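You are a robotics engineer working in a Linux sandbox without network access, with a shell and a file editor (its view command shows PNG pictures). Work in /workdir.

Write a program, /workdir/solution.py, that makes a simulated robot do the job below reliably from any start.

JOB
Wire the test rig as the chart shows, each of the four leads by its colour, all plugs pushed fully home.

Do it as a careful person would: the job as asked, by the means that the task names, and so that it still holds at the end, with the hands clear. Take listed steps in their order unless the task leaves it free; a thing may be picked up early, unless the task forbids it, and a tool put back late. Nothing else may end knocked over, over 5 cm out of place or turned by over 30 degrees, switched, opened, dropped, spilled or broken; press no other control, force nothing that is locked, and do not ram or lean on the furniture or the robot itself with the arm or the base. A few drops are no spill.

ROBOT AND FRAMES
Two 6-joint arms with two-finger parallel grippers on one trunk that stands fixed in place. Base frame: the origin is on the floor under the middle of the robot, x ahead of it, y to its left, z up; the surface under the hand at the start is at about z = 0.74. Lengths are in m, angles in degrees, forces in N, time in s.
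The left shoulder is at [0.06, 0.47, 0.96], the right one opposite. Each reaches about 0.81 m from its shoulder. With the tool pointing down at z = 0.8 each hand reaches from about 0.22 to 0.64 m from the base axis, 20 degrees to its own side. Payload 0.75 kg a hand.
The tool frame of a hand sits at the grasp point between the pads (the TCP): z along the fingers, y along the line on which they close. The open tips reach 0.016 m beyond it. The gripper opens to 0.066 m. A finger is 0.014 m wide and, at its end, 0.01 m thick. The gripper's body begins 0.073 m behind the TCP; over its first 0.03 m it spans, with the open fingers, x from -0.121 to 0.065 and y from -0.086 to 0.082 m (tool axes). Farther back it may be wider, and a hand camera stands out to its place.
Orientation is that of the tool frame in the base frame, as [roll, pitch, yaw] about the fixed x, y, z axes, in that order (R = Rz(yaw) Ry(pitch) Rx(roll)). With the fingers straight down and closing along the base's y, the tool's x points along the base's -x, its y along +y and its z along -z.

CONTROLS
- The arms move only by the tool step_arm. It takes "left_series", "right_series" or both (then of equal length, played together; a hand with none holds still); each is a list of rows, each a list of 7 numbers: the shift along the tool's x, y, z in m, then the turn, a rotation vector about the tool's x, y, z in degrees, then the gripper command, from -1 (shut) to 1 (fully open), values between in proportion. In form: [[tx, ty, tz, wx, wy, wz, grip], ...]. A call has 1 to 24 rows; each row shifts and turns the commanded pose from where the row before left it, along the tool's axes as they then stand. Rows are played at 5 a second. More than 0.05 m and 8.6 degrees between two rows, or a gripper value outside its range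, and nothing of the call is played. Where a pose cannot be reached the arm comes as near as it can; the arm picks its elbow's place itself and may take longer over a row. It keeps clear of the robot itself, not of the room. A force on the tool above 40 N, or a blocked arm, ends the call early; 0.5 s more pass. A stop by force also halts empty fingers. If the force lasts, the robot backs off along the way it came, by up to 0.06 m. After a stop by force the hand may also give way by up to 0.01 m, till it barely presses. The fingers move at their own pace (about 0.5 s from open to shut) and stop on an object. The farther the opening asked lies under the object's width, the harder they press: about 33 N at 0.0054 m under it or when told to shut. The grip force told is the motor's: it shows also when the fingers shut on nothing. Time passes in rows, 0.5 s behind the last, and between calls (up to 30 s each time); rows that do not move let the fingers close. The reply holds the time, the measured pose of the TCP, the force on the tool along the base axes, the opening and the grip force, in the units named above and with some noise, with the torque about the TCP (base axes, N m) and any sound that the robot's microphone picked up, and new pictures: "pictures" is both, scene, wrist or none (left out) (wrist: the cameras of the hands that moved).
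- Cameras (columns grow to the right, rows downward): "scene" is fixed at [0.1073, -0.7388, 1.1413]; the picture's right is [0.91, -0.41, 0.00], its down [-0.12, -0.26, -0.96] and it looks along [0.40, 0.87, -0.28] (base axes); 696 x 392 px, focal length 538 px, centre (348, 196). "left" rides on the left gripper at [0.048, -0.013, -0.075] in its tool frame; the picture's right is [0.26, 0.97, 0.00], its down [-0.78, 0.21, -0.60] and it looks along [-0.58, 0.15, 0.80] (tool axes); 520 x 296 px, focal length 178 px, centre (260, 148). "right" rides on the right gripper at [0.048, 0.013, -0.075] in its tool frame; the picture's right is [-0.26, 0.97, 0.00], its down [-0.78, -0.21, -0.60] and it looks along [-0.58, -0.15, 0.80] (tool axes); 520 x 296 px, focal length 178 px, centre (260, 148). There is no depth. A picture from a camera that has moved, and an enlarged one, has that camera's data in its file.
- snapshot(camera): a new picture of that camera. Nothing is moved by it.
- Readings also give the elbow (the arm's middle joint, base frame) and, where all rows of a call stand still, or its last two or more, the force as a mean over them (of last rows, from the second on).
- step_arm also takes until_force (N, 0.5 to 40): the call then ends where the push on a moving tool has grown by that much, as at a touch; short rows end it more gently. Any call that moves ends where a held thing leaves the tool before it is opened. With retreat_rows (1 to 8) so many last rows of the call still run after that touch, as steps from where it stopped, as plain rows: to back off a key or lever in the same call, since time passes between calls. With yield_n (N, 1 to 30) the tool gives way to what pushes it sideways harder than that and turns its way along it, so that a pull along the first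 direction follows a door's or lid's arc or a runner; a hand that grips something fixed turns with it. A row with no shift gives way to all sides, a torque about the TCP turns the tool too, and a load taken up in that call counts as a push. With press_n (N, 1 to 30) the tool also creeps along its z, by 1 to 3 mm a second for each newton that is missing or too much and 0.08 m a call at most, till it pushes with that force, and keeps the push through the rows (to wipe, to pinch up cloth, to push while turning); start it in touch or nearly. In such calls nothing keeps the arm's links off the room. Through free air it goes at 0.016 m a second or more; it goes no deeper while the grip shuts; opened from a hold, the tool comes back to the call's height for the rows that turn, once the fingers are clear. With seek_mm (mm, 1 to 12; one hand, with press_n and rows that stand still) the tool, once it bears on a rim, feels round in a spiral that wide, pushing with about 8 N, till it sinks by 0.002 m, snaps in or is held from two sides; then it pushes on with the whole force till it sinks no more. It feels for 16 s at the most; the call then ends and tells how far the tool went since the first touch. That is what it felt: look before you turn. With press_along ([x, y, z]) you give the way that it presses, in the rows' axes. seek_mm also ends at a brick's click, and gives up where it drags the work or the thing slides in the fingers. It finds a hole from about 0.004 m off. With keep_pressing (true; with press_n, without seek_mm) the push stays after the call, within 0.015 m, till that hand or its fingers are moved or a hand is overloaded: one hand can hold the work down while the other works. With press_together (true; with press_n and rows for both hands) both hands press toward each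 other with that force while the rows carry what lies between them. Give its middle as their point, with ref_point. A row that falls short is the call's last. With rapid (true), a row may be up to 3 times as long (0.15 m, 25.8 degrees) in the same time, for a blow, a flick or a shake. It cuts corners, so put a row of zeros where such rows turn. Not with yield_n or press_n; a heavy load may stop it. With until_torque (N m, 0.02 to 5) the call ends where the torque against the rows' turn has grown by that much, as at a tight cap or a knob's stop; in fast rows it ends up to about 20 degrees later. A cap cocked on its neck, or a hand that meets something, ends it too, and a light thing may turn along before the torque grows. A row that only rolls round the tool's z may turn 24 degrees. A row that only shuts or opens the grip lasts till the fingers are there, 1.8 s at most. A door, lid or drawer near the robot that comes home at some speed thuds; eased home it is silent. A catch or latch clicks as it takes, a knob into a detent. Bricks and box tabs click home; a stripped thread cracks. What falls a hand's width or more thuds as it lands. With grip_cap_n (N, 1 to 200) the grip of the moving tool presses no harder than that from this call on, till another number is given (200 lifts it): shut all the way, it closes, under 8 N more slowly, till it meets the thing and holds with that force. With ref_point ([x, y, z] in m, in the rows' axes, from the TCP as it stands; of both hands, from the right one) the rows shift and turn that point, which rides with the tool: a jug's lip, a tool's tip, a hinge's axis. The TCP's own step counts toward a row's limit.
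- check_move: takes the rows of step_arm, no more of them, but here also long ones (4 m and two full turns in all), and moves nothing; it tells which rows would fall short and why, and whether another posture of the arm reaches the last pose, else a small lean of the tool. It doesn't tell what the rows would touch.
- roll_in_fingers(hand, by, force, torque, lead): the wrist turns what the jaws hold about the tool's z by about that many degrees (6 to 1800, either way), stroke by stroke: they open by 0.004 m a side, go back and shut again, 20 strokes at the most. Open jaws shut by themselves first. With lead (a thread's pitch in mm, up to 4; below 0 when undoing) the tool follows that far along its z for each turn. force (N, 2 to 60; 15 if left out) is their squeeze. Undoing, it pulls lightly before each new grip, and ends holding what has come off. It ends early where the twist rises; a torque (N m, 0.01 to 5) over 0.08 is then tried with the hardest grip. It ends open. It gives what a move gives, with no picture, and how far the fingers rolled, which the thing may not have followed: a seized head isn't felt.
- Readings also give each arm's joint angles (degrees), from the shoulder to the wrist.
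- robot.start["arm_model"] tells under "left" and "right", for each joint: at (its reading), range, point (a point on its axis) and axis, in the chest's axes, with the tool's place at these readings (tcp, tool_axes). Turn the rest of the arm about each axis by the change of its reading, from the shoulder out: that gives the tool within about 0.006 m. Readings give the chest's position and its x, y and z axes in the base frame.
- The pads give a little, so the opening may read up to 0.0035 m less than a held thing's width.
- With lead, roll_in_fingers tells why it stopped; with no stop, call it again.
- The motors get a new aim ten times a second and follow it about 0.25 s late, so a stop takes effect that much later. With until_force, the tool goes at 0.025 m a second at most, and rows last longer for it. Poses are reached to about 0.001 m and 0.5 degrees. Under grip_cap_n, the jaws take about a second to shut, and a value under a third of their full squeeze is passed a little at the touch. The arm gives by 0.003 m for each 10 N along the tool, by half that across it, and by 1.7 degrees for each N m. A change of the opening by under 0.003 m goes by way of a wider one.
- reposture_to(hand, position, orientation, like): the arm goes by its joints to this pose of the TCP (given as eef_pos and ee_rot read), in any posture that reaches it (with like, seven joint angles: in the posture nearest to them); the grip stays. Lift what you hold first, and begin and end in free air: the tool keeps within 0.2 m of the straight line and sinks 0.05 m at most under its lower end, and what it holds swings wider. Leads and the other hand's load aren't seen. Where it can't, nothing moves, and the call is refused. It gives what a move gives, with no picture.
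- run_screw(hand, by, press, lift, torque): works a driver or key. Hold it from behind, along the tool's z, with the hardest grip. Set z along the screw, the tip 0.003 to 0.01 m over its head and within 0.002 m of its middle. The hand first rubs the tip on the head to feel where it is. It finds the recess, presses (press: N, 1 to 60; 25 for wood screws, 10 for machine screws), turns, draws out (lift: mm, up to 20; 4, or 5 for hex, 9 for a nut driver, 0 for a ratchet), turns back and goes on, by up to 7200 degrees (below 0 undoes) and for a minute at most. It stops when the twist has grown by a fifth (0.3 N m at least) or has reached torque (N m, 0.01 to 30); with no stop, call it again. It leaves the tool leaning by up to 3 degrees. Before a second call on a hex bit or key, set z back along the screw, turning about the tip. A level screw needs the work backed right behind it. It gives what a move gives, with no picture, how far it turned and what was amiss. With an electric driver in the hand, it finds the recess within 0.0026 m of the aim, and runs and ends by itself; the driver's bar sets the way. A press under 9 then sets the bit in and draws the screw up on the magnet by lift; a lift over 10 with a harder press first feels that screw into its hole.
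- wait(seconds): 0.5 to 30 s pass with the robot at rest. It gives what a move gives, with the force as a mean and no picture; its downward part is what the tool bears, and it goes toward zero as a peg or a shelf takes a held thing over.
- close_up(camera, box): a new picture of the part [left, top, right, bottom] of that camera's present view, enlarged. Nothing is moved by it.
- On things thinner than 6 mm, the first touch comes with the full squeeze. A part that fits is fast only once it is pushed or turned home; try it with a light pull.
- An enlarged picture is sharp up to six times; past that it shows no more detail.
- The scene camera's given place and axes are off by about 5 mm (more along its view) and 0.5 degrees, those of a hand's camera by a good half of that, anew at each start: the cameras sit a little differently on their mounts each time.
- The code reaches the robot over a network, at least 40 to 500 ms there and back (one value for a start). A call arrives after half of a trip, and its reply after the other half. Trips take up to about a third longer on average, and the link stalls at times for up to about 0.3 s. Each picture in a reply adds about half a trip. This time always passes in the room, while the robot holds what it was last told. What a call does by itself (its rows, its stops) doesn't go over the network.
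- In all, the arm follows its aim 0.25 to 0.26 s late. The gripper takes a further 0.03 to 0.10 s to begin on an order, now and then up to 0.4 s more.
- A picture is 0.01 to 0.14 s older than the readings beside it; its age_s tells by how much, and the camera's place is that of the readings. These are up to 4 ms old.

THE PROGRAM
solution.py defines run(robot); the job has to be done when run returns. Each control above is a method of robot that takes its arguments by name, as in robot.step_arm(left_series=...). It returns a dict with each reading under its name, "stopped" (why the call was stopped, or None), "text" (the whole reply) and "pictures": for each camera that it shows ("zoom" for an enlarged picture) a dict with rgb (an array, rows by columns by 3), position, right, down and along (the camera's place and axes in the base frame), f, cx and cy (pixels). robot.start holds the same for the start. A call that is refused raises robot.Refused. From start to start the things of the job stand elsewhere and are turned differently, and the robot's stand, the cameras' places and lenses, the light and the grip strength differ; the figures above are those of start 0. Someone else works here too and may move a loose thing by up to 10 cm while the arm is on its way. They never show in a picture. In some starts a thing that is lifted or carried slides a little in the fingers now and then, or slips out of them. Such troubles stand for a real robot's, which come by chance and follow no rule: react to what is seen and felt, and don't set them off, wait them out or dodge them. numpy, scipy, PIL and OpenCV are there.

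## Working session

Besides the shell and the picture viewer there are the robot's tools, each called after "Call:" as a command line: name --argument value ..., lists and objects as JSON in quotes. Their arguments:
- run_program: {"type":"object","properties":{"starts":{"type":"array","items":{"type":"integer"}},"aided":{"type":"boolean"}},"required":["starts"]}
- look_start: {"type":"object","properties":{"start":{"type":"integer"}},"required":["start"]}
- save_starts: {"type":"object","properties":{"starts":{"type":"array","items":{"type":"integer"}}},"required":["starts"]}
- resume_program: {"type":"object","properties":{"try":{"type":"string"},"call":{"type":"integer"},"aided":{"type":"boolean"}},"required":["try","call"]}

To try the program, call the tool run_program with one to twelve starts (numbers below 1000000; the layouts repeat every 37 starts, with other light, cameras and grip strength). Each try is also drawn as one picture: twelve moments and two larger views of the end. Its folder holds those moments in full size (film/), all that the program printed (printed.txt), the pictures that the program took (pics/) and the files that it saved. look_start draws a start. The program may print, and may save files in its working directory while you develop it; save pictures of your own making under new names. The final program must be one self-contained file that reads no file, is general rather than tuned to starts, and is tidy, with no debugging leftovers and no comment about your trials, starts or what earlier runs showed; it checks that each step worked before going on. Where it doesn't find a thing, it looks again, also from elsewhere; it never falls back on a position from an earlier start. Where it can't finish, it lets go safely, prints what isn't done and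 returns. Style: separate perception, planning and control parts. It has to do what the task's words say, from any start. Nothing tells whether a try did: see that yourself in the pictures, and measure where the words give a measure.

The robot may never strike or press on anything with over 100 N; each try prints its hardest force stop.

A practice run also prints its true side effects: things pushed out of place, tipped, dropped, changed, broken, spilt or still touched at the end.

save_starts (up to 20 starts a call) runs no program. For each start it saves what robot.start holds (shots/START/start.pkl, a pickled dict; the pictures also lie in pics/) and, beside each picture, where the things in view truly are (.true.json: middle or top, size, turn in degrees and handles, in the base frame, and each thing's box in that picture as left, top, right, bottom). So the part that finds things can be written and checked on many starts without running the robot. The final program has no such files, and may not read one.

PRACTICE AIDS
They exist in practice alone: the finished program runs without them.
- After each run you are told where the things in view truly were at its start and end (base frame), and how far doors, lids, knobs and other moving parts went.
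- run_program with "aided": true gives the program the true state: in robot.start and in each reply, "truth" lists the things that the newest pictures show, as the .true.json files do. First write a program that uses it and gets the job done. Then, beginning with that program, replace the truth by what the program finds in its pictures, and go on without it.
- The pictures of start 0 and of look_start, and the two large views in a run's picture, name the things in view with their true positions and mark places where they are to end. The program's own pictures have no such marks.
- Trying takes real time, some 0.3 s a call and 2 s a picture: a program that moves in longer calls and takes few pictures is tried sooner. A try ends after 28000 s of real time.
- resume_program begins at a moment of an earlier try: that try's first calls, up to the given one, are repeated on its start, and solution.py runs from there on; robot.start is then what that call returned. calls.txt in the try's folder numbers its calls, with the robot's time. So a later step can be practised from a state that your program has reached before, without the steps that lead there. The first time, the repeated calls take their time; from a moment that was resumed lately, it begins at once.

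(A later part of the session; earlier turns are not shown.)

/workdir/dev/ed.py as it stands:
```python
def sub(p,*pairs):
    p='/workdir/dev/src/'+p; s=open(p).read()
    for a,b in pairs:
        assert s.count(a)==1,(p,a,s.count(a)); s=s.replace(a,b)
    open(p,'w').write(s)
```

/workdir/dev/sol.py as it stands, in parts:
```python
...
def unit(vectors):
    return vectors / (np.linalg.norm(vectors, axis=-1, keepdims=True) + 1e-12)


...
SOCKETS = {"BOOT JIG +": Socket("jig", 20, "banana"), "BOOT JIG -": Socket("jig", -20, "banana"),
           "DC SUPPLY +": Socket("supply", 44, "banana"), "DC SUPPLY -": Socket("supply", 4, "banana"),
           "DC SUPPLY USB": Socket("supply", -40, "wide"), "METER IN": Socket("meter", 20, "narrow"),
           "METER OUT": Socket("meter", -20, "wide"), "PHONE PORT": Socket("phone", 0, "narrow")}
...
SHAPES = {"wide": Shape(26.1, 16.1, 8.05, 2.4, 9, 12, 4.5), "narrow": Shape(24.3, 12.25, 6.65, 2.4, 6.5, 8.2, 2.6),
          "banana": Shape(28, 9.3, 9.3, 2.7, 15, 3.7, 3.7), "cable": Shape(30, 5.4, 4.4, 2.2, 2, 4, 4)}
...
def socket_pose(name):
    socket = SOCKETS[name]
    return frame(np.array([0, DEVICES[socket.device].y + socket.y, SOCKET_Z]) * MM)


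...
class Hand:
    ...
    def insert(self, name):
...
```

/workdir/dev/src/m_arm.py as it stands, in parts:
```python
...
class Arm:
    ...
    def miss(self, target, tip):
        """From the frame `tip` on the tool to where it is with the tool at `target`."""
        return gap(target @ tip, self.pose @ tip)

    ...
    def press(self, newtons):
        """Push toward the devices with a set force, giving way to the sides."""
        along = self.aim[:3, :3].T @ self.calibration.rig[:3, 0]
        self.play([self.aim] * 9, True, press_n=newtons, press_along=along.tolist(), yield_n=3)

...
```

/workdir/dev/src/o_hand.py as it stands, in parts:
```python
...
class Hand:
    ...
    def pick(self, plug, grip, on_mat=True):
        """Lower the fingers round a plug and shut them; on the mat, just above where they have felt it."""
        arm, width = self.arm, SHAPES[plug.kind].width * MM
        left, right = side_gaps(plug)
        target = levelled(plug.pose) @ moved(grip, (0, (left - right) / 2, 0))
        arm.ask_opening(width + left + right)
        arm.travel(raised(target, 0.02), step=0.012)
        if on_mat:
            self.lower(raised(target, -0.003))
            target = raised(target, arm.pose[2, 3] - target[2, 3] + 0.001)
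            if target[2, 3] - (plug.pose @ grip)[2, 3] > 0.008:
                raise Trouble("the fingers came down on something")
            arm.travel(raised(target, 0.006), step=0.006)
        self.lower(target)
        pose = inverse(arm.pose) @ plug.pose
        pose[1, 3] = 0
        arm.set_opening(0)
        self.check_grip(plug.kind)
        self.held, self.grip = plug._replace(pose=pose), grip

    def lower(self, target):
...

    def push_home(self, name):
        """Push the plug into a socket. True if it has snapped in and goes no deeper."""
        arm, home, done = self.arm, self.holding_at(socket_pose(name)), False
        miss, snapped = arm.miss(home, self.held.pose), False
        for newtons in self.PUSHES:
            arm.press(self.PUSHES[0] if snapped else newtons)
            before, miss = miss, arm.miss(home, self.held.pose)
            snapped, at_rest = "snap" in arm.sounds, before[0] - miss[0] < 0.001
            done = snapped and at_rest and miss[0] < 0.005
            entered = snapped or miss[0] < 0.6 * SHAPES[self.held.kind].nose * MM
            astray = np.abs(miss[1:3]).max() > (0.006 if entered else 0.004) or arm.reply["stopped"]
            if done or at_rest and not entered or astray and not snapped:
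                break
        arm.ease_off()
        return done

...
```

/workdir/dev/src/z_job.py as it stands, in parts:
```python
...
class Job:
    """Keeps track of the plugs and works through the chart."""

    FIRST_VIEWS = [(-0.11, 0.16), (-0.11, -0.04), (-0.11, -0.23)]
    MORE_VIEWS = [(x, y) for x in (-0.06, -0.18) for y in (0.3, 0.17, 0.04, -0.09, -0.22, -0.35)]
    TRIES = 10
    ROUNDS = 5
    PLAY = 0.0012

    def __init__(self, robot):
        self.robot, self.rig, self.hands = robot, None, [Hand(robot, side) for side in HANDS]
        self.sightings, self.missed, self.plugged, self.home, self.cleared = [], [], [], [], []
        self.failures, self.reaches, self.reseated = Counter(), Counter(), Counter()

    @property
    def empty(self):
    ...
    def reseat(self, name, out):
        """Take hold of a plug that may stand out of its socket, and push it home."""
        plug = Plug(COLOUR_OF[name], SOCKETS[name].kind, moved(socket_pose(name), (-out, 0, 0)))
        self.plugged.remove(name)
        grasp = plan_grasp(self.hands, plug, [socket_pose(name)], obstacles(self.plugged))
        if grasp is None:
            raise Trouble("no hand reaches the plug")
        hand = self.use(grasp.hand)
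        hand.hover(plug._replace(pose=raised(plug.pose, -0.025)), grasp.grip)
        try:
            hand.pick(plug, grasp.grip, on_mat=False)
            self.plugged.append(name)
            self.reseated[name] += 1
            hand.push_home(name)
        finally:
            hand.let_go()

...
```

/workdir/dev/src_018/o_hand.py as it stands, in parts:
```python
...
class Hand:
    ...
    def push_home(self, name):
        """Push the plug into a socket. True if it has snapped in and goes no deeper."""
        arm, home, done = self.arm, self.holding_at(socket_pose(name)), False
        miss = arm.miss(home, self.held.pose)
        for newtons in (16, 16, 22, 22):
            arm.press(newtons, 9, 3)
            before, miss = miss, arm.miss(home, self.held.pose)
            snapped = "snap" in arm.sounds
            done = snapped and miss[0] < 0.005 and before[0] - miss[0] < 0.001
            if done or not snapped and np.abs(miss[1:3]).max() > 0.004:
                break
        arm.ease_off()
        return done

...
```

View /workdir/view/g.png

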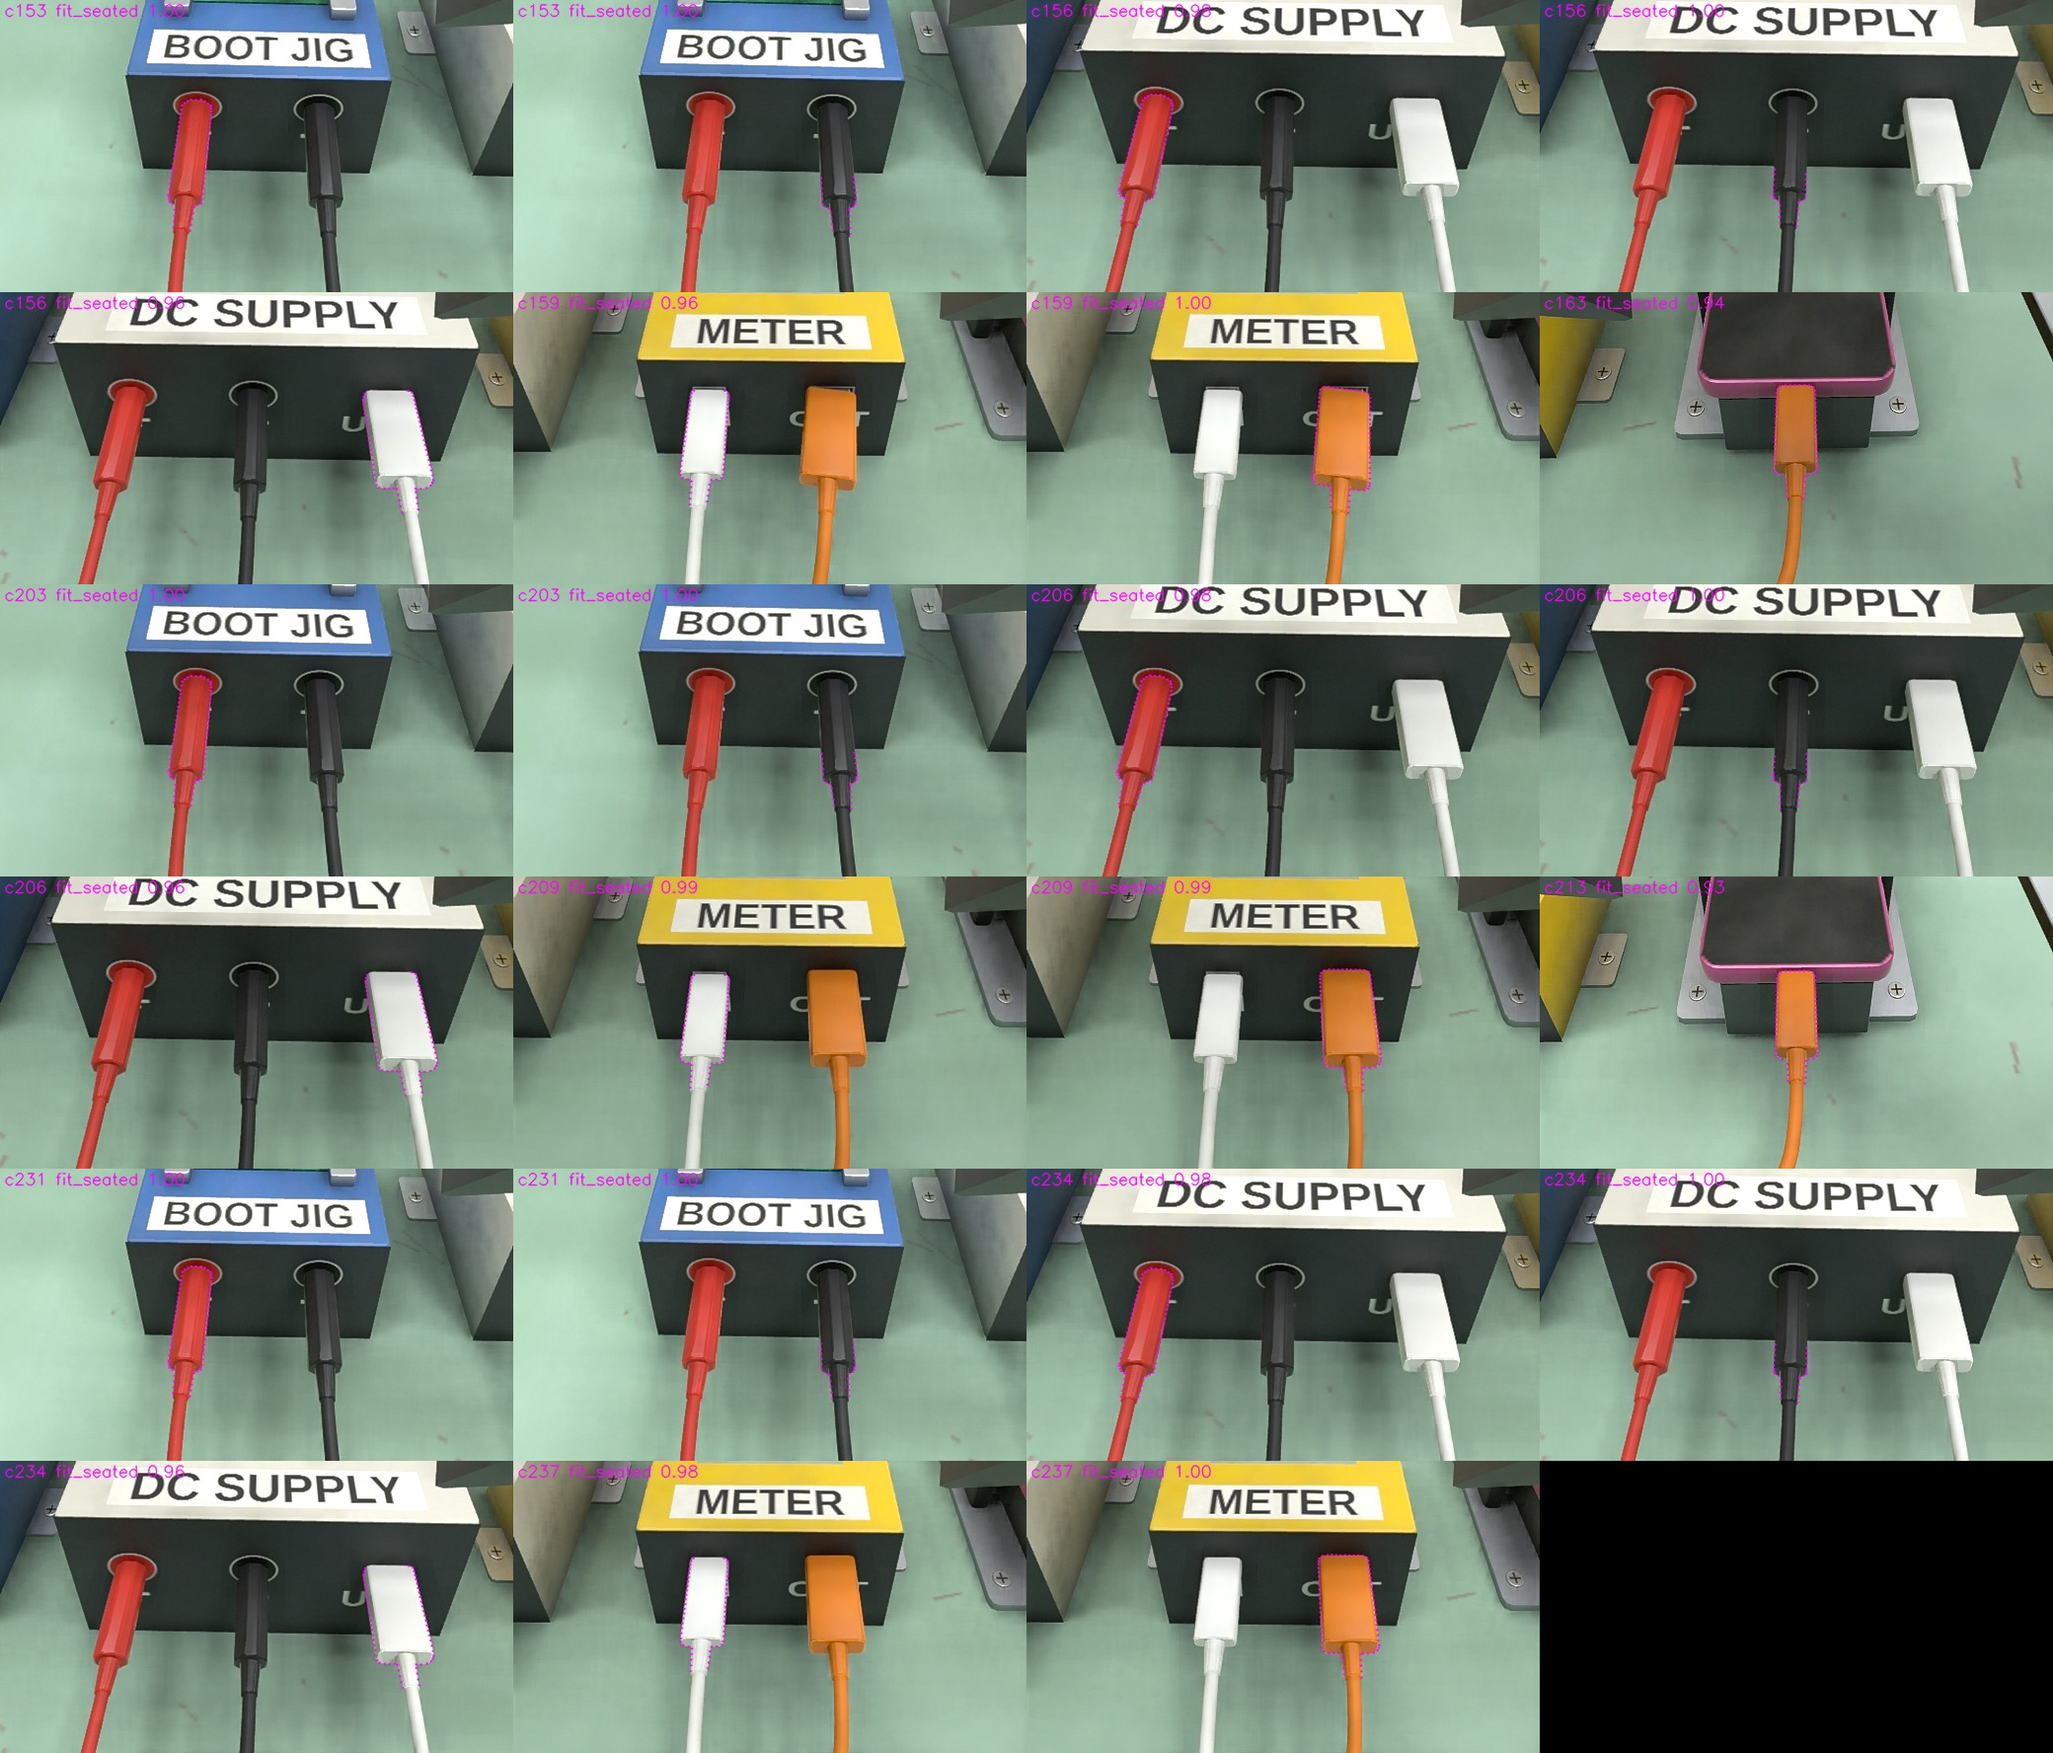

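```bash
cd /workdir; cat > dev/t16.py <<'E'
import sys,glob,re,numpy as np,ast
sys.path.insert(0,'/workdir/dev'); import sol_022 as S
rows=[]
for d in sorted(sum((glob.glob(f'/workdir/runs/{a}*') for a in sys.argv[1:]),[])):
    L=open(d+'/trace.txt').read().split('\n'); last={}; seen=set()
    for i,l in enumerate(L):
        if '> push_home' in l:
            name=re.search(r'(left|right) (.*)',l).group(2); y0=S.socket_pose(name)[1,3]*1e3; k=i
            while '= push_home' not in L[k] and '!!' not in L[k]: k+=1
            def P(l):
                m=re.search(r'tip\((.*?) y(.*?) p(.*?) ',l); p=[float(x) for x in m.group(1).split(',')]; return np.array([p[0]-S.SHAPES[S.SOCKETS[name].kind].nose,p[1]-y0,p[2]-40,float(m.group(3))])
            j=i-1
            while 'tip(' not in L[j] and 'tcp(' not in L[j]: j-=1
            last[name]=(P(L[j]) if 'tip(' in L[j] else np.zeros(4),P(L[k-1]),k-i-2)
        if '= gaps' in l:
            for n,g in ast.literal_eval(l.split('-> ')[1]).items():
                if n in last and g is not None: rows.append((S.SOCKETS[n].kind,g,d[-11:],n,*last.pop(n)))
np.set_printoptions(precision=1,suppress=True)
for kind in ('banana','wide','narrow'):
    R=sorted([r for r in rows if r[0]==kind],key=lambda r:-r[1]); g=np.array([r[1] for r in R]); E=np.array([r[5] for r in R]); B=np.array([r[4] for r in R])
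    print(kind,len(R),'gap',g.mean().round(2),g.std().round(2),'end',E.mean(0),E.std(0),'corr',np.array([np.corrcoef(g,c)[0,1] for c in (*E.T,(E-B)[:,2])]).round(2).tolist())
    for r in R[:6]: print('  ',*r[1:])
E
python dev/t16.py 021 022
```

```text
banana 72 gap 0.25 0.26 end [ 0.5 -0.1 -2.2  2.2] [1.2 0.5 0.9 0.5] corr [0.05, 0.03, -0.28, 0.12, -0.24]
   1.0 022_start19 DC SUPPLY + [-11.6   0.2  -0.4  -0.1] [ 8.2  0.4 -4.6  3.7] 6
   0.9 021_start11 BOOT JIG + [-10.4  -0.5  -0.3  -0.3] [-0.3 -0.4 -2.8  2.4] 3
   0.7 021_start11 BOOT JIG - [-9.9  0.4 -0.8  0. ] [ 0.5 -0.2 -2.6  1.8] 4
   0.7 /021_start8 BOOT JIG + [-11.3   0.    0.   -0.3] [-0.2 -0.6 -1.7  1.6] 4
   0.7 /022_start0 BOOT JIG + [-11.9   0.7  -0.3  -0.1] [-0.6  0.2 -2.5  1.8] 4
   0.6 021_start16 BOOT JIG + [-11.6   0.4  -0.4   0.1] [ 0.  -0.1 -2.1  2.1] 4
wide 35 gap -0.18 0.65 end [ 0.6 -0.  -0.8  1.9] [0.9 0.7 1.7 0.5] corr [-0.02, -0.37, -0.84, 0.12, -0.82]
   2.8 /022_start9 DC SUPPLY USB [-6.3 -1.  -0.5  0.1] [ 2.1 -0.6 -9.2  2.3] 5
   1.2 022_start17 DC SUPPLY USB [-6.  -0.8 -1.4 -0.1] [ 0.3 -0.7 -4.2  2.5] 4
   0.7 022_start17 DC SUPPLY USB [0. 0. 0. 0.] [-0.3 -0.1 -3.3  2.7] 2
   0.4 /022_start9 DC SUPPLY USB [0. 0. 0. 0.] [ 0.1 -0.7 -1.   2.2] 2
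   0.2 /022_start4 DC SUPPLY USB [-5.9 -0.1 -1.4  0. ] [-1.  -1.  -0.8  1.5] 2
   -0.0 022_start21 METER OUT [-6.2 -0.6  0.4 -0.3] [ 0.4 -0.7 -0.2  1.7] 2
narrow 34 gap -0.07 0.4 end [ 0.8  0.  -1.   1.7] [1.6 0.6 1.3 0.6] corr [0.4, 0.08, -0.6, -0.21, -0.29]
   1.2 /022_start9 METER IN [-2.8  0.3 -1.2 -0.1] [ 1.7  0.  -3.7  1.7] 2
   0.7 022_start19 PHONE PORT [-3.2  1.  -1.1 -0.1] [ 0.8  0.7 -3.4  1.9] 2
   0.7 /022_start2 METER IN [-5.   0.6 -2.4  0.3] [ 7.1  0.3 -2.2  1.3] 3
   0.5 021_start32 PHONE PORT [-3.4  0.4 -0.8  0.1] [ 0.5  0.  -0.5  1.3] 2
   0.5 /022_start0 PHONE PORT [-3.9 -0.3 -1.6  0.1] [ 0.2 -0.2 -1.9  1. ] 2
   0.3 022_start12 PHONE PORT [-3.6  0.2 -1.3  0.3] [ 0.2 -1.  -1.3  1.9] 2
```

```bash
cd /workdir; cat > /tmp/e5.py <<'E'
import sys; sys.path.insert(0,'/workdir/dev')
from ed import sub
sub('m_arm.py',('''        """Push toward the devices with a set force, giving way to the sides."""
        along = self.aim[:3, :3].T @ self.calibration.rig[:3, 0]
''','''        """Push toward the devices with a set force, giving way to the sides; a little upward, as the wrist dips."""
        along = self.aim[:3, :3].T @ self.calibration.rig[:3, :3] @ unit(np.array([1, 0, 0.1]))
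'''))
sub('o_hand.py',('''    def push_home(self, name):''','''    def push_home(self, name, snapped=False):'''),
('''        miss, snapped = arm.miss(home, self.held.pose), False
''','''        miss = arm.miss(home, self.held.pose)
'''),
('''snapped, at_rest = "snap" in arm.sounds, before''','''snapped, at_rest = snapped or "snap" in arm.sounds, before'''),
('''        self.held, self.grip = plug._replace(pose=pose), grip
''','''        self.held, self.grip, arm.sounds = plug._replace(pose=pose), grip, ""
'''))
sub('z_job.py',('PLAY = 0.0012','PLAY = 0.001'),('            hand.push_home(name)','            hand.push_home(name, snapped=out < 0.003)'))
E
python /tmp/e5.py; python dev/mk.py
```

```text
(no output)
```

Call:
run_program --starts '[1,3,5,6,10,13,14,15,20,23,25,26]'

```text
start 1: the program ran to its end; ended at 601 s after 515 calls; force stops 1, the hardest at 40 N; side effects: none; picture: runs/024_start1/film.png
truly, at the start (base frame, m): red test lead middle [0.291, 0.057, 0.743]; red banana plug middle [0.371, 0.138, 0.745], turned -61.0 degrees; red banana plug middle [0.402, 0.082, 0.745], turned -61.0 degrees; black test lead middle [0.327, -0.039, 0.744]; black banana plug middle [0.429, 0.014, 0.745], turned -79.0 degrees; black banana plug middle [0.44, -0.049, 0.745], turned -79.0 degrees; white test lead middle [0.275, -0.101, 0.743]; white wide plug middle [0.383, -0.103, 0.745], turned -107.0 degrees; white narrow plug middle [0.371, -0.156, 0.743], turned -104.0 degrees; orange test lead middle [0.327, -0.314, 0.742]; orange wide plug middle [0.397, -0.228, 0.744], turned -56.0 degrees; orange narrow plug middle [0.432, -0.281, 0.743], turned -56.0 degrees; black contact bar middle [0.435, 0.39, 0.751], turned -90.0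 degrees
truly, at the end (base frame, m): red test lead middle [0.389, 0.115, 0.761]; red banana plug middle [0.494, 0.175, 0.78], turned -90.0 degrees; red banana plug middle [0.494, 0.054, 0.78], turned -90.0 degrees; black test lead middle [0.443, 0.033, 0.794]; black banana plug middle [0.494, 0.135, 0.78], turned -90.0 degrees; black banana plug middle [0.494, 0.014, 0.78], turned -90.0 degrees; white test lead middle [0.389, -0.076, 0.762]; white wide plug middle [0.493, -0.03, 0.78], turned -90.0 degrees; white narrow plug middle [0.492, -0.116, 0.78], turned -90.0 degrees; orange test lead middle [0.39, -0.211, 0.762]; orange wide plug middle [0.492, -0.156, 0.78], turned -90.0 degrees; orange narrow plug middle [0.492, -0.265, 0.78], turned -90.0 degrees; small mid-frame middle [0.421, -0.486, 0.754], turned -90.0 degrees; pocketed screen frame middle [0.421, -0.578, 0.754], turned -90.0 degrees; yellow-banded battery middle [0.567, -0.486, 0.753], turned -90.0 degrees; blue back cover middle [0.571, -0.578, 0.755], turned -90.0 degrees
All eight plugs are home.

start 3: the program ran to its end; ended at 509 s after 437 calls; force stops 0; side effects: none; picture: runs/024_start3/film.png
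truly, at the start (base frame, m): red test lead middle [0.377, 0.41, 0.743]; red banana plug middle [0.491, 0.397, 0.745], turned -113.0 degrees; red banana plug middle [0.466, 0.338, 0.745], turned -113.0 degrees; black test lead middle [0.302, 0.231, 0.743]; black banana plug middle [0.416, 0.22, 0.745], turned -112.0 degrees; black banana plug middle [0.393, 0.16, 0.745], turned -112.0 degrees; white test lead middle [0.317, 0.075, 0.742]; white wide plug middle [0.428, 0.081, 0.744], turned -104.0 degrees; white narrow plug middle [0.412, 0.019, 0.743], turned -104.0 degrees; orange test lead middle [0.322, -0.077, 0.742]; orange wide plug middle [0.432, -0.062, 0.744], turned -99.0 degrees; orange narrow plug middle [0.422, -0.125, 0.743], turned -99.0 degrees; small mid-frame middle [0.421, -0.336, 0.754], turned -90.0 degrees
truly, at the end (base frame, m): red test lead middle [0.389, 0.266, 0.762]; red banana plug middle [0.494, 0.325, 0.78], turned -90.0 degrees; red banana plug middle [0.494, 0.204, 0.78], turned -90.0 degrees; black test lead middle [0.389, 0.222, 0.761]; black banana plug middle [0.494, 0.285, 0.78], turned -90.0 degrees; black banana plug middle [0.494, 0.164, 0.78], turned -90.0 degrees; white test lead middle [0.389, 0.075, 0.761]; white wide plug middle [0.493, 0.12, 0.78], turned -90.0 degrees; white narrow plug middle [0.492, 0.034, 0.779], turned -90.0 degrees; orange test lead middle [0.39, -0.061, 0.762]; orange wide plug middle [0.493, -0.006, 0.78], turned -90.0 degrees; orange narrow plug middle [0.492, -0.115, 0.78], turned -90.0 degrees; pocketed screen frame middle [0.421, -0.428, 0.754], turned -90.0 degrees; small mid-frame middle [0.421, -0.336, 0.754], turned -90.0 degrees; black contact bar middle [0.435, 0.54, 0.751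], turned -90.0 degrees; yellow torch module middle [0.5, 0.54, 0.751], turned -90.0 degrees
DC SUPPLY -: the left arm was stopped: stopped in row 12 (left hand): the held thing left the tool; the commanded pose is now the measured one
BOOT JIG -: the left arm was stopped: stopped in row 12 (left hand): the held thing left the tool; the commanded pose is now the measured one
All eight plugs are home.

start 5: the program ran to its end; ended at 489 s after 374 calls; force stops 0; side effects: none; picture: runs/024_start5/film.png
truly, at the start (base frame, m): red test lead middle [0.305, 0.268, 0.743]; red banana plug middle [0.393, 0.341, 0.745], turned -67.0 degrees; red banana plug middle [0.418, 0.282, 0.745], turned -67.0 degrees; black test lead middle [0.253, 0.234, 0.743]; black banana plug middle [0.366, 0.22, 0.745], turned -114.0 degrees; black banana plug middle [0.341, 0.16, 0.745], turned -114.0 degrees; white test lead middle [0.319, 0.034, 0.742]; white wide plug middle [0.412, 0.094, 0.744], turned -74.0 degrees; white narrow plug middle [0.429, 0.033, 0.743], turned -74.0 degrees; orange test lead middle [0.271, -0.076, 0.742]; orange wide plug middle [0.364, -0.015, 0.744], turned -73.0 degrees; orange narrow plug middle [0.382, -0.076, 0.743], turned -73.0 degrees; black contact bar middle [0.385, 0.59, 0.751], turned -90.0 degrees; yellow torch module middle [0.45, 0.59, 0.751], turned -90.0 degrees; green charger board middle [0.385, 0.66, 0.755], turned -90.0 degrees; blue charge display middle [0.45, 0.65, 0.75], turned -90.0 degrees
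truly, at the end (base frame, m): red test lead middle [0.339, 0.315, 0.762]; red banana plug middle [0.444, 0.375, 0.78], turned -90.0 degrees; red banana plug middle [0.444, 0.254, 0.78], turned -90.0 degrees; black test lead middle [0.339, 0.276, 0.762]; black banana plug middle [0.444, 0.335, 0.78], turned -90.0 degrees; black banana plug middle [0.444, 0.214, 0.78], turned -90.0 degrees; white test lead middle [0.339, 0.128, 0.761]; white wide plug middle [0.443, 0.17, 0.78], turned -90.0 degrees; white narrow plug middle [0.442, 0.084, 0.78], turned -90.0 degrees; orange test lead middle [0.34, -0.011, 0.762]; orange wide plug middle [0.443, 0.044, 0.78], turned -90.0 degrees; orange narrow plug middle [0.442, -0.065, 0.78], turned -90.0 degrees; pocketed screen frame middle [0.371, -0.378, 0.754], turned -90.0 degrees; small mid-frame middle [0.371, -0.286, 0.754], turned -90.0 degrees; black contact bar middle [0.385, 0.59, 0.751], turned -90.0 degrees; blue back cover middle [0.521, -0.378, 0.755], turned -90.0 degrees
All eight plugs are home.

start 6: the program ran to its end; ended at 531 s after 440 calls; force stops 2, the hardest at 40 N; side effects: none; picture: runs/024_start6/film.png
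truly, at the start (base frame, m): red test lead middle [0.335, 0.269, 0.743]; red banana plug middle [0.449, 0.272, 0.745], turned -105.0 degrees; red banana plug middle [0.432, 0.21, 0.745], turned -105.0 degrees; black test lead middle [0.281, 0.091, 0.743]; black banana plug middle [0.388, 0.133, 0.745], turned -85.0 degrees; black banana plug middle [0.393, 0.069, 0.745], turned -85.0 degrees; white test lead middle [0.352, 0.022, 0.742]; white wide plug middle [0.468, 0.011, 0.744], turned -128.0 degrees; white narrow plug middle [0.428, -0.039, 0.743], turned -128.0 degrees; orange test lead middle [0.344, -0.09, 0.742]; orange wide plug middle [0.452, -0.112, 0.744], turned -118.0 degrees; orange narrow plug middle [0.422, -0.168, 0.743], turned -118.0 degrees; black contact bar middle [0.435, 0.49, 0.751], turned -90.0 degrees; yellow torch module middle [0.5, 0.49, 0.751], turned -90.0 degrees; small mid-frame middle [0.421, -0.386, 0.754], turned -90.0 degrees; green charger board middle [0.435, 0.56, 0.755], turned -90.0 degrees
truly, at the end (base frame, m): red test lead middle [0.389, 0.217, 0.761]; red banana plug middle [0.494, 0.275, 0.78], turned -90.0 degrees; red banana plug middle [0.495, 0.154, 0.78], turned -90.0 degrees; black test lead middle [0.389, 0.174, 0.762]; black banana plug middle [0.494, 0.235, 0.78], turned -90.0 degrees; black banana plug middle [0.495, 0.114, 0.78], turned -90.0 degrees; white test lead middle [0.395, 0.001, 0.762]; white wide plug middle [0.493, 0.07, 0.78], turned -90.0 degrees; white narrow plug middle [0.492, -0.016, 0.78], turned -90.0 degrees; orange test lead middle [0.39, -0.111, 0.762]; orange wide plug middle [0.493, -0.056, 0.78], turned -90.0 degrees; orange narrow plug middle [0.492, -0.165, 0.78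], turned -90.0 degrees; small mid-frame middle [0.421, -0.386, 0.754], turned -90.0 degrees; pocketed screen frame middle [0.421, -0.478, 0.754], turned -90.0 degrees; black contact bar middle [0.435, 0.49, 0.751], turned -90.0 degrees; green charger board middle [0.435, 0.56, 0.755], turned -90.0 degrees
METER IN: the left arm was stopped: stopped in row 11 (left hand): the held thing left the tool; the commanded pose is now the measured one
DC SUPPLY +: the left arm was stopped: stopped in row 10 (left hand): the held thing left the tool; the commanded pose is now the measured one
All eight plugs are home.

start 10: the program ran to its end; ended at 600 s after 450 calls; force stops 0; side effects: none; picture: runs/024_start10/film.png
truly, at the start (base frame, m): red test lead middle [0.359, 0.328, 0.743]; red banana plug middle [0.466, 0.29, 0.745], turned -126.0 degrees; red banana plug middle [0.429, 0.238, 0.745], turned -126.0 degrees; black test lead middle [0.286, 0.156, 0.743]; black banana plug middle [0.396, 0.185, 0.745], turned -91.0 degrees; black banana plug middle [0.395, 0.121, 0.745], turned -91.0 degrees; white test lead middle [0.285, 0.026, 0.742]; white wide plug middle [0.395, 0.04, 0.744], turned -100.0 degrees; white narrow plug middle [0.383, -0.023, 0.743], turned -100.0 degrees; orange test lead middle [0.358, -0.163, 0.742]; orange wide plug middle [0.464, -0.129, 0.744], turned -89.0 degrees; orange narrow plug middle [0.464, -0.193, 0.743], turned -89.0 degrees; small mid-frame middle [0.421, -0.336, 0.754], turned -90.0 degrees; black contact bar middle [0.435, 0.54, 0.751], turned -90.0 degrees; green charger board middle [0.435, 0.61, 0.755], turned -90.0 degrees; yellow-banded battery middle [0.567, -0.336, 0.753], turned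 -90.0 degrees
truly, at the end (base frame, m): red test lead middle [0.389, 0.267, 0.761]; red banana plug middle [0.494, 0.325, 0.78], turned -90.0 degrees; red banana plug middle [0.494, 0.204, 0.78], turned -90.0 degrees; black test lead middle [0.389, 0.224, 0.762]; black banana plug middle [0.494, 0.285, 0.78], turned -90.0 degrees; black banana plug middle [0.494, 0.164, 0.78], turned -90.0 degrees; white test lead middle [0.389, 0.078, 0.762]; white wide plug middle [0.492, 0.12, 0.78], turned -90.0 degrees; white narrow plug middle [0.492, 0.034, 0.78], turned -90.0 degrees; orange test lead middle [0.39, -0.059, 0.762]; orange wide plug middle [0.493, -0.005, 0.78], turned -90.0 degrees; orange narrow plug middle [0.492, -0.114, 0.78], turned -90.0 degrees; pocketed screen frame middle [0.421, -0.428, 0.754], turned -90.0 degrees; small mid-frame middle [0.421, -0.336, 0.754], turned -90.0 degrees; blue back cover middle [0.571, -0.428, 0.755], turned -90.0 degrees; yellow-banded battery middle [0.567, -0.336, 0.753], turned -90.0 degrees
DC SUPPLY USB: the left arm was stopped: stopped in row 11 (left hand): the held thing left the tool; the commanded pose is now the measured one
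All eight plugs are home.

start 13: the program ran to its end; ended at 447 s after 390 calls; force stops 0; side effects: none; picture: runs/024_start13/film.png
truly, at the start (base frame, m): red test lead middle [0.246, 0.189, 0.743]; red banana plug middle [0.359, 0.203, 0.745], turned -99.0 degrees; red banana plug middle [0.349, 0.14, 0.745], turned -99.0 degrees; black test lead middle [0.234, -0.008, 0.743]; black banana plug middle [0.319, 0.068, 0.745], turned -64.0 degrees; black banana plug middle [0.347, 0.01, 0.745], turned -64.0 degrees; white test lead middle [0.226, -0.093, 0.742]; white wide plug middle [0.325, -0.042, 0.744], turned -80.0 degrees; white narrow plug middle [0.336, -0.105, 0.743], turned -80.0 degrees; orange test lead middle [0.321, -0.218, 0.742]; orange wide plug middle [0.432, -0.218, 0.744], turned -107.0 degrees; orange narrow plug middle [0.413, -0.279, 0.743], turned -107.0 degrees; black contact bar middle [0.385, 0.44, 0.751], turned -90.0 degrees; yellow torch module middle [0.45, 0.44, 0.751], turned -90.0 degrees; small mid-frame middle [0.371, -0.436, 0.754], turned -90.0 degrees
truly, at the end (base frame, m): red test lead middle [0.339, 0.164, 0.761]; red banana plug middle [0.444, 0.225, 0.78], turned -90.0 degrees; red banana plug middle [0.444, 0.104, 0.78], turned -90.0 degrees; black test lead middle [0.339, 0.126, 0.762]; black banana plug middle [0.444, 0.185, 0.78], turned -90.0 degrees; black banana plug middle [0.444, 0.064, 0.78], turned -90.0 degrees; white test lead middle [0.339, -0.024, 0.761]; white wide plug middle [0.443, 0.02, 0.78], turned -90.0 degrees; white narrow plug middle [0.442, -0.066, 0.78], turned -90.0 degrees; orange test lead middle [0.34, -0.159, 0.761]; orange wide plug middle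 [0.443, -0.106, 0.78], turned -90.0 degrees; orange narrow plug middle [0.442, -0.215, 0.779], turned -90.0 degrees; small mid-frame middle [0.371, -0.436, 0.754], turned -90.0 degrees; green charger board middle [0.385, 0.51, 0.755], turned -90.0 degrees; yellow torch module middle [0.45, 0.44, 0.751], turned -90.0 degrees; pocketed screen frame middle [0.371, -0.528, 0.754], turned -90.0 degrees
All eight plugs are home.

start 14: the program ran to its end; ended at 495 s after 386 calls; force stops 0; side effects: none; picture: runs/024_start14/film.png
truly, at the start (base frame, m): red test lead middle [0.366, 0.368, 0.743]; red banana plug middle [0.48, 0.357, 0.745], turned -112.0 degrees; red banana plug middle [0.455, 0.298, 0.745], turned -112.0 degrees; black test lead middle [0.311, 0.22, 0.743]; black banana plug middle [0.425, 0.216, 0.745], turned -108.0 degrees; black banana plug middle [0.405, 0.155, 0.745], turned -108.0 degrees; white test lead middle [0.298, 0.031, 0.742]; white wide plug middle [0.404, 0.064, 0.744], turned -90.0 degrees; white narrow plug middle [0.404, 0.0, 0.743], turned -90.0 degrees; orange test lead middle [0.35, -0.034, 0.742]; orange wide plug middle [0.468, -0.03, 0.744], turned -121.0 degrees; orange narrow plug middle [0.435, -0.084, 0.743], turned -121.0 degrees; black contact bar middle [0.435, 0.54, 0.751], turned -90.0 degrees; yellow torch module middle [0.5, 0.54, 0.751], turned -90.0 degrees; green charger board middle [0.435, 0.61, 0.755], turned -90.0 degrees; small mid-frame middle [0.421, -0.336, 0.754], turned -90.0 degrees
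truly, at the end (base frame, m): red test lead middle [0.389, 0.266, 0.762]; red banana plug middle [0.494, 0.325, 0.78], turned -90.0 degrees; red banana plug middle [0.494, 0.204, 0.78], turned -90.0 degrees; black test lead middle [0.389, 0.223, 0.761]; black banana plug middle [0.494, 0.285, 0.78], turned -91.0 degrees; black banana plug middle [0.494, 0.164, 0.78], turned -90.0 degrees; white test lead middle [0.389, 0.078, 0.761]; white wide plug middle [0.493, 0.12, 0.78], turned -90.0 degrees; white narrow plug middle [0.492, 0.034, 0.78], turned -90.0 degrees; orange test lead middle [0.394, -0.083, 0.761]; orange wide plug middle [0.493, -0.006, 0.78], turned -90.0 degrees; orange narrow plug middle [0.492, -0.115, 0.78], turned -90.0 degrees; pocketed screen frame middle [0.421, -0.428, 0.754], turned -90.0 degrees; small mid-frame middle [0.421, -0.336, 0.754], turned -90.0 degrees; blue back cover middle [0.571, -0.428, 0.755], turned -90.0 degrees; yellow-banded battery middle [0.567, -0.336, 0.753], turned -90.0 degrees
All eight plugs are home.

start 15: the program ran to its end; ended at 560 s after 439 calls; force stops 1, the hardest at 40 N; side effects: none; picture: runs/024_start15/film.png
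truly, at the start (base frame, m): red test lead middle [0.37, 0.258, 0.743]; red banana plug middle [0.479, 0.226, 0.745], turned -122.0 degrees; red banana plug middle [0.445, 0.172, 0.745], turned -122.0 degrees; black test lead middle [0.318, 0.022, 0.743]; black banana plug middle [0.432, 0.029, 0.745], turned -103.0 degrees; black banana plug middle [0.418, -0.034, 0.745], turned -103.0 degrees; white test lead middle [0.274, -0.147, 0.743]; white wide plug middle [0.365, -0.086, 0.744], turned -73.0 degrees; white narrow plug middle [0.387, -0.146, 0.743], turned -74.0 degrees; orange test lead middle [0.268, -0.184, 0.743]; orange wide plug middle [0.386, -0.209, 0.744], turned -115.0 degrees; orange narrow plug middle [0.337, -0.256, 0.743], turned -110.0 degrees; black contact bar middle [0.435, 0.39, 0.751], turned -90.0 degrees; yellow torch module middle [0.5, 0.39, 0.751], turned -90.0 degrees; small mid-frame middle [0.421, -0.486, 0.754], turned -90.0 degrees; green charger board middle [0.435, 0.46, 0.755], turned -90.0 degrees
truly, at the end (base frame, m): red test lead middle [0.389, 0.114, 0.762]; red banana plug middle [0.494, 0.175, 0.78], turned -90.0 degrees; red banana plug middle [0.494, 0.054, 0.78], turned -90.0 degrees; black test lead middle [0.389, 0.075, 0.761]; black banana plug middle [0.494, 0.135, 0.78], turned -90.0 degrees; black banana plug middle [0.494, 0.014, 0.78], turned -90.0 degrees; white test lead middle [0.389, -0.071, 0.761]; white wide plug middle [0.492, -0.03, 0.78], turned -90.0 degrees; white narrow plug middle [0.492, -0.116, 0.78], turned -90.0 degrees; orange test lead middle [0.39, -0.211, 0.762]; orange wide plug middle [0.493, -0.156, 0.78], turned -90.0 degrees; orange narrow plug middle [0.492, -0.265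, 0.78], turned -90.0 degrees; small mid-frame middle [0.421, -0.486, 0.754], turned -90.0 degrees; green charger board middle [0.435, 0.46, 0.755], turned -90.0 degrees; black contact bar middle [0.435, 0.39, 0.751], turned -90.0 degrees; white lower shell middle [0.315, 0.575, 0.747], turned -90.0 degrees
METER IN: the fingers came down on something
METER IN: the fingers came down on something
All eight plugs are home.

start 20: the program ran to its end; ended at 494 s after 430 calls; force stops 0; side effects: none; picture: runs/024_start20/film.png
truly, at the start (base frame, m): red test lead middle [0.358, 0.184, 0.743]; red banana plug middle [0.471, 0.173, 0.745], turned -112.0 degrees; red banana plug middle [0.447, 0.113, 0.745], turned -112.0 degrees; black test lead middle [0.345, -0.015, 0.743]; black banana plug middle [0.427, 0.065, 0.745], turned -62.0 degrees; black banana plug middle [0.457, 0.008, 0.745], turned -62.0 degrees; white test lead middle [0.314, -0.127, 0.742]; white wide plug middle [0.394, -0.051, 0.744], turned -62.0 degrees; white narrow plug middle [0.423, -0.108, 0.743], turned -63.0 degrees; orange test lead middle [0.365, -0.207, 0.742]; orange wide plug middle [0.475, -0.189, 0.744], turned -98.0 degrees; orange narrow plug middle [0.466, -0.253, 0.743], turned -98.0 degrees; black contact bar middle [0.435, 0.39, 0.751], turned -90.0 degrees; yellow torch module middle [0.5, 0.39, 0.751], turned -90.0 degrees; green charger board middle [0.435, 0.46, 0.755], turned -90.0 degrees; blue charge display middle [0.5, 0.45, 0.75], turned -90.0 degrees
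truly, at the end (base frame, m): red test lead middle [0.389, 0.116, 0.762]; red banana plug middle [0.494, 0.175, 0.78], turned -90.0 degrees; red banana plug middle [0.494, 0.054, 0.78], turned -90.0 degrees; black test lead middle [0.389, 0.072, 0.761]; black banana plug middle [0.494, 0.135, 0.78], turned -90.0 degrees; black banana plug middle [0.494, 0.014, 0.78], turned -90.0 degrees; white test lead middle [0.389, -0.073, 0.762]; white wide plug middle [0.493, -0.029, 0.78], turned -90.0 degrees; white narrow plug middle [0.492, -0.116, 0.78], turned -90.0 degrees; orange test lead middle [0.39, -0.211, 0.762]; orange wide plug middle [0.493, -0.156, 0.78], turned -90.0 degrees; orange narrow plug middle [0.492, -0.265, 0.78], turned -90.0 degrees; small mid-frame middle [0.421, -0.486, 0.754], turned -90.0 degrees; green charger board middle [0.435, 0.46, 0.755], turned -90.0 degrees; black contact bar middle [0.435, 0.39, 0.751], turned -90.0 degrees; white lower shell middle [0.315, 0.575, 0.747], turned -90.0 degrees
All eight plugs are home.

start 23: the program ran to its end; ended at 414 s after 370 calls; force stops 0; side effects: none; picture: runs/024_start23/film.png
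truly, at the start (base frame, m): red test lead middle [0.277, 0.275, 0.743]; red banana plug middle [0.373, 0.337, 0.745], turned -73.0 degrees; red banana plug middle [0.391, 0.276, 0.745], turned -73.0 degrees; black test lead middle [0.28, 0.173, 0.743]; black banana plug middle [0.379, 0.229, 0.745], turned -77.0 degrees; black banana plug middle [0.394, 0.167, 0.745], turned -77.0 degrees; white test lead middle [0.282, 0.083, 0.742]; white wide plug middle [0.391, 0.102, 0.744], turned -97.0 degrees; white narrow plug middle [0.383, 0.038, 0.743], turned -97.0 degrees; orange test lead middle [0.371, -0.004, 0.742]; orange wide plug middle [0.478, 0.026, 0.744], turned -91.0 degrees; orange narrow plug middle [0.476, -0.038, 0.743], turned -91.0 degrees; small mid-frame middle [0.421, -0.286, 0.754], turned -90.0 degrees; yellow-banded battery middle [0.567, -0.286, 0.753], turned -90.0 degrees; pocketed screen frame middle [0.421, -0.378, 0.754], turned -90.0 degrees; black contact bar middle [0.435, 0.59, 0.751], turned -90.0 degrees
truly, at the end (base frame, m): red test lead middle [0.389, 0.316, 0.761]; red banana plug middle [0.494, 0.375, 0.78], turned -90.0 degrees; red banana plug middle [0.494, 0.254, 0.78], turned -90.0 degrees; black test lead middle [0.389, 0.276, 0.762]; black banana plug middle [0.494, 0.335, 0.78], turned -90.0 degrees; black banana plug middle [0.494, 0.214, 0.78], turned -90.0 degrees; white test lead middle [0.389, 0.128, 0.762]; white wide plug middle [0.492, 0.17, 0.78], turned -90.0 degrees; white narrow plug middle [0.492, 0.084, 0.78], turned -90.0 degrees; orange test lead middle [0.39, -0.011, 0.762]; orange wide plug middle [0.493, 0.044, 0.78], turned -90.0 degrees; orange narrow plug middle [0.492, -0.065, 0.78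], turned -90.0 degrees; pocketed screen frame middle [0.421, -0.378, 0.754], turned -90.0 degrees; small mid-frame middle [0.421, -0.286, 0.754], turned -90.0 degrees; blue back cover middle [0.571, -0.378, 0.755], turned -90.0 degrees; yellow-banded battery middle [0.567, -0.286, 0.753], turned -90.0 degrees
All eight plugs are home.

start 25: the program ran to its end; ended at 509 s after 406 calls; force stops 0; side effects: none; picture: runs/024_start25/film.png
truly, at the start (base frame, m): red test lead middle [0.268, 0.237, 0.744]; red banana plug middle [0.382, 0.23, 0.745], turned -112.0 degrees; red banana plug middle [0.36, 0.169, 0.745], turned -109.0 degrees; black test lead middle [0.365, 0.256, 0.743]; black banana plug middle [0.481, 0.246, 0.745], turned -111.0 degrees; black banana plug middle [0.454, 0.187, 0.745], turned -111.0 degrees; white test lead middle [0.32, 0.037, 0.742]; white wide plug middle [0.431, 0.048, 0.744], turned -101.0 degrees; white narrow plug middle [0.418, -0.015, 0.743], turned -101.0 degrees; orange test lead middle [0.318, -0.126, 0.742]; orange wide plug middle [0.426, -0.1, 0.744], turned -93.0 degrees; orange narrow plug middle [0.422, -0.163, 0.743], turned -93.0 degrees; black contact bar middle [0.435, 0.49, 0.751], turned -90.0 degrees; yellow torch module middle [0.5, 0.49, 0.751], turned -90.0 degrees; small mid-frame middle [0.421, -0.386, 0.754], turned -90.0 degrees; green charger board middle [0.435, 0.56, 0.755], turned -90.0 degrees
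truly, at the end (base frame, m): red test lead middle [0.393, 0.198, 0.762]; red banana plug middle [0.494, 0.275, 0.78], turned -90.0 degrees; red banana plug middle [0.494, 0.154, 0.78], turned -90.0 degrees; black test lead middle [0.389, 0.177, 0.763]; black banana plug middle [0.494, 0.235, 0.78], turned -91.0 degrees; black banana plug middle [0.494, 0.114, 0.78], turned -90.0 degrees; white test lead middle [0.389, 0.026, 0.761]; white wide plug middle [0.493, 0.07, 0.78], turned -90.0 degrees; white narrow plug middle [0.492, -0.016, 0.779], turned -90.0 degrees; orange test lead middle [0.39, -0.111, 0.762]; orange wide plug middle [0.493, -0.056, 0.78], turned -90.0 degrees; orange narrow plug middle [0.492, -0.165, 0.78], turned -90.0 degrees; small mid-frame middle [0.421, -0.386, 0.754], turned -90.0 degrees; pocketed screen frame middle [0.421, -0.478, 0.754], turned -90.0 degrees; black contact bar middle [0.435, 0.49, 0.751], turned -90.0 degrees; green charger board middle [0.435, 0.56, 0.755], turned -90.0 degrees
All eight plugs are home.

start 26: the program ran to its end; ended at 594 s after 428 calls; force stops 0; side effects: none; picture: runs/024_start26/film.png
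truly, at the start (base frame, m): red test lead middle [0.218, 0.131, 0.743]; red banana plug middle [0.326, 0.169, 0.745], turned -87.0 degrees; red banana plug middle [0.329, 0.105, 0.745], turned -87.0 degrees; black test lead middle [0.305, 0.086, 0.742]; black banana plug middle [0.415, 0.124, 0.745], turned -116.0 degrees; black banana plug middle [0.387, 0.066, 0.745], turned -116.0 degrees; white test lead middle [0.229, -0.087, 0.742]; white wide plug middle [0.337, -0.058, 0.744], turned -92.0 degrees; white narrow plug middle [0.333, -0.119, 0.743], turned -94.0 degrees; orange test lead middle [0.303, -0.111, 0.743]; orange wide plug middle [0.415, -0.13, 0.744], turned -117.0 degrees; orange narrow plug middle [0.381, -0.186, 0.743], turned -112.0 degrees; wiring chart middle [0.686, -0.02, 0.873], turned -97.0 degrees; black contact bar middle [0.385, 0.39, 0.751], turned -90.0 degrees; yellow torch module middle [0.45, 0.39, 0.751], turned -90.0 degrees; small mid-frame middle [0.371, -0.486, 0.754], turned -90.0 degrees
truly, at the end (base frame, m): red test lead middle [0.339, 0.115, 0.761]; red banana plug middle [0.444, 0.175, 0.78], turned -90.0 degrees; red banana plug middle [0.444, 0.054, 0.78], turned -90.0 degrees; black test lead middle [0.356, 0.042, 0.761]; black banana plug middle [0.444, 0.135, 0.78], turned -90.0 degrees; black banana plug middle [0.444, 0.014, 0.78], turned -90.0 degrees; white test lead middle [0.339, -0.074, 0.762]; white wide plug middle [0.443, -0.03, 0.78], turned -90.0 degrees; white narrow plug middle [0.442, -0.116, 0.78], turned -90.0 degrees; orange test lead middle [0.34, -0.211, 0.762]; orange wide plug middle [0.443, -0.156, 0.78], turned -90.0 degrees; orange narrow plug middle [0.442, -0.265, 0.78],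 turned -90.0 degrees; small mid-frame middle [0.371, -0.486, 0.754], turned -90.0 degrees; pocketed screen frame middle [0.371, -0.578, 0.754], turned -90.0 degrees; yellow-banded battery middle [0.517, -0.486, 0.753], turned -90.0 degrees; blue back cover middle [0.521, -0.578, 0.755], turned -90.0 degrees
DC SUPPLY +: the left arm was stopped: stopped in row 14 (left hand): the held thing left the tool; the commanded pose is now the measured one
DC SUPPLY +: the plug does not show in the fingers
All eight plugs are home.
```

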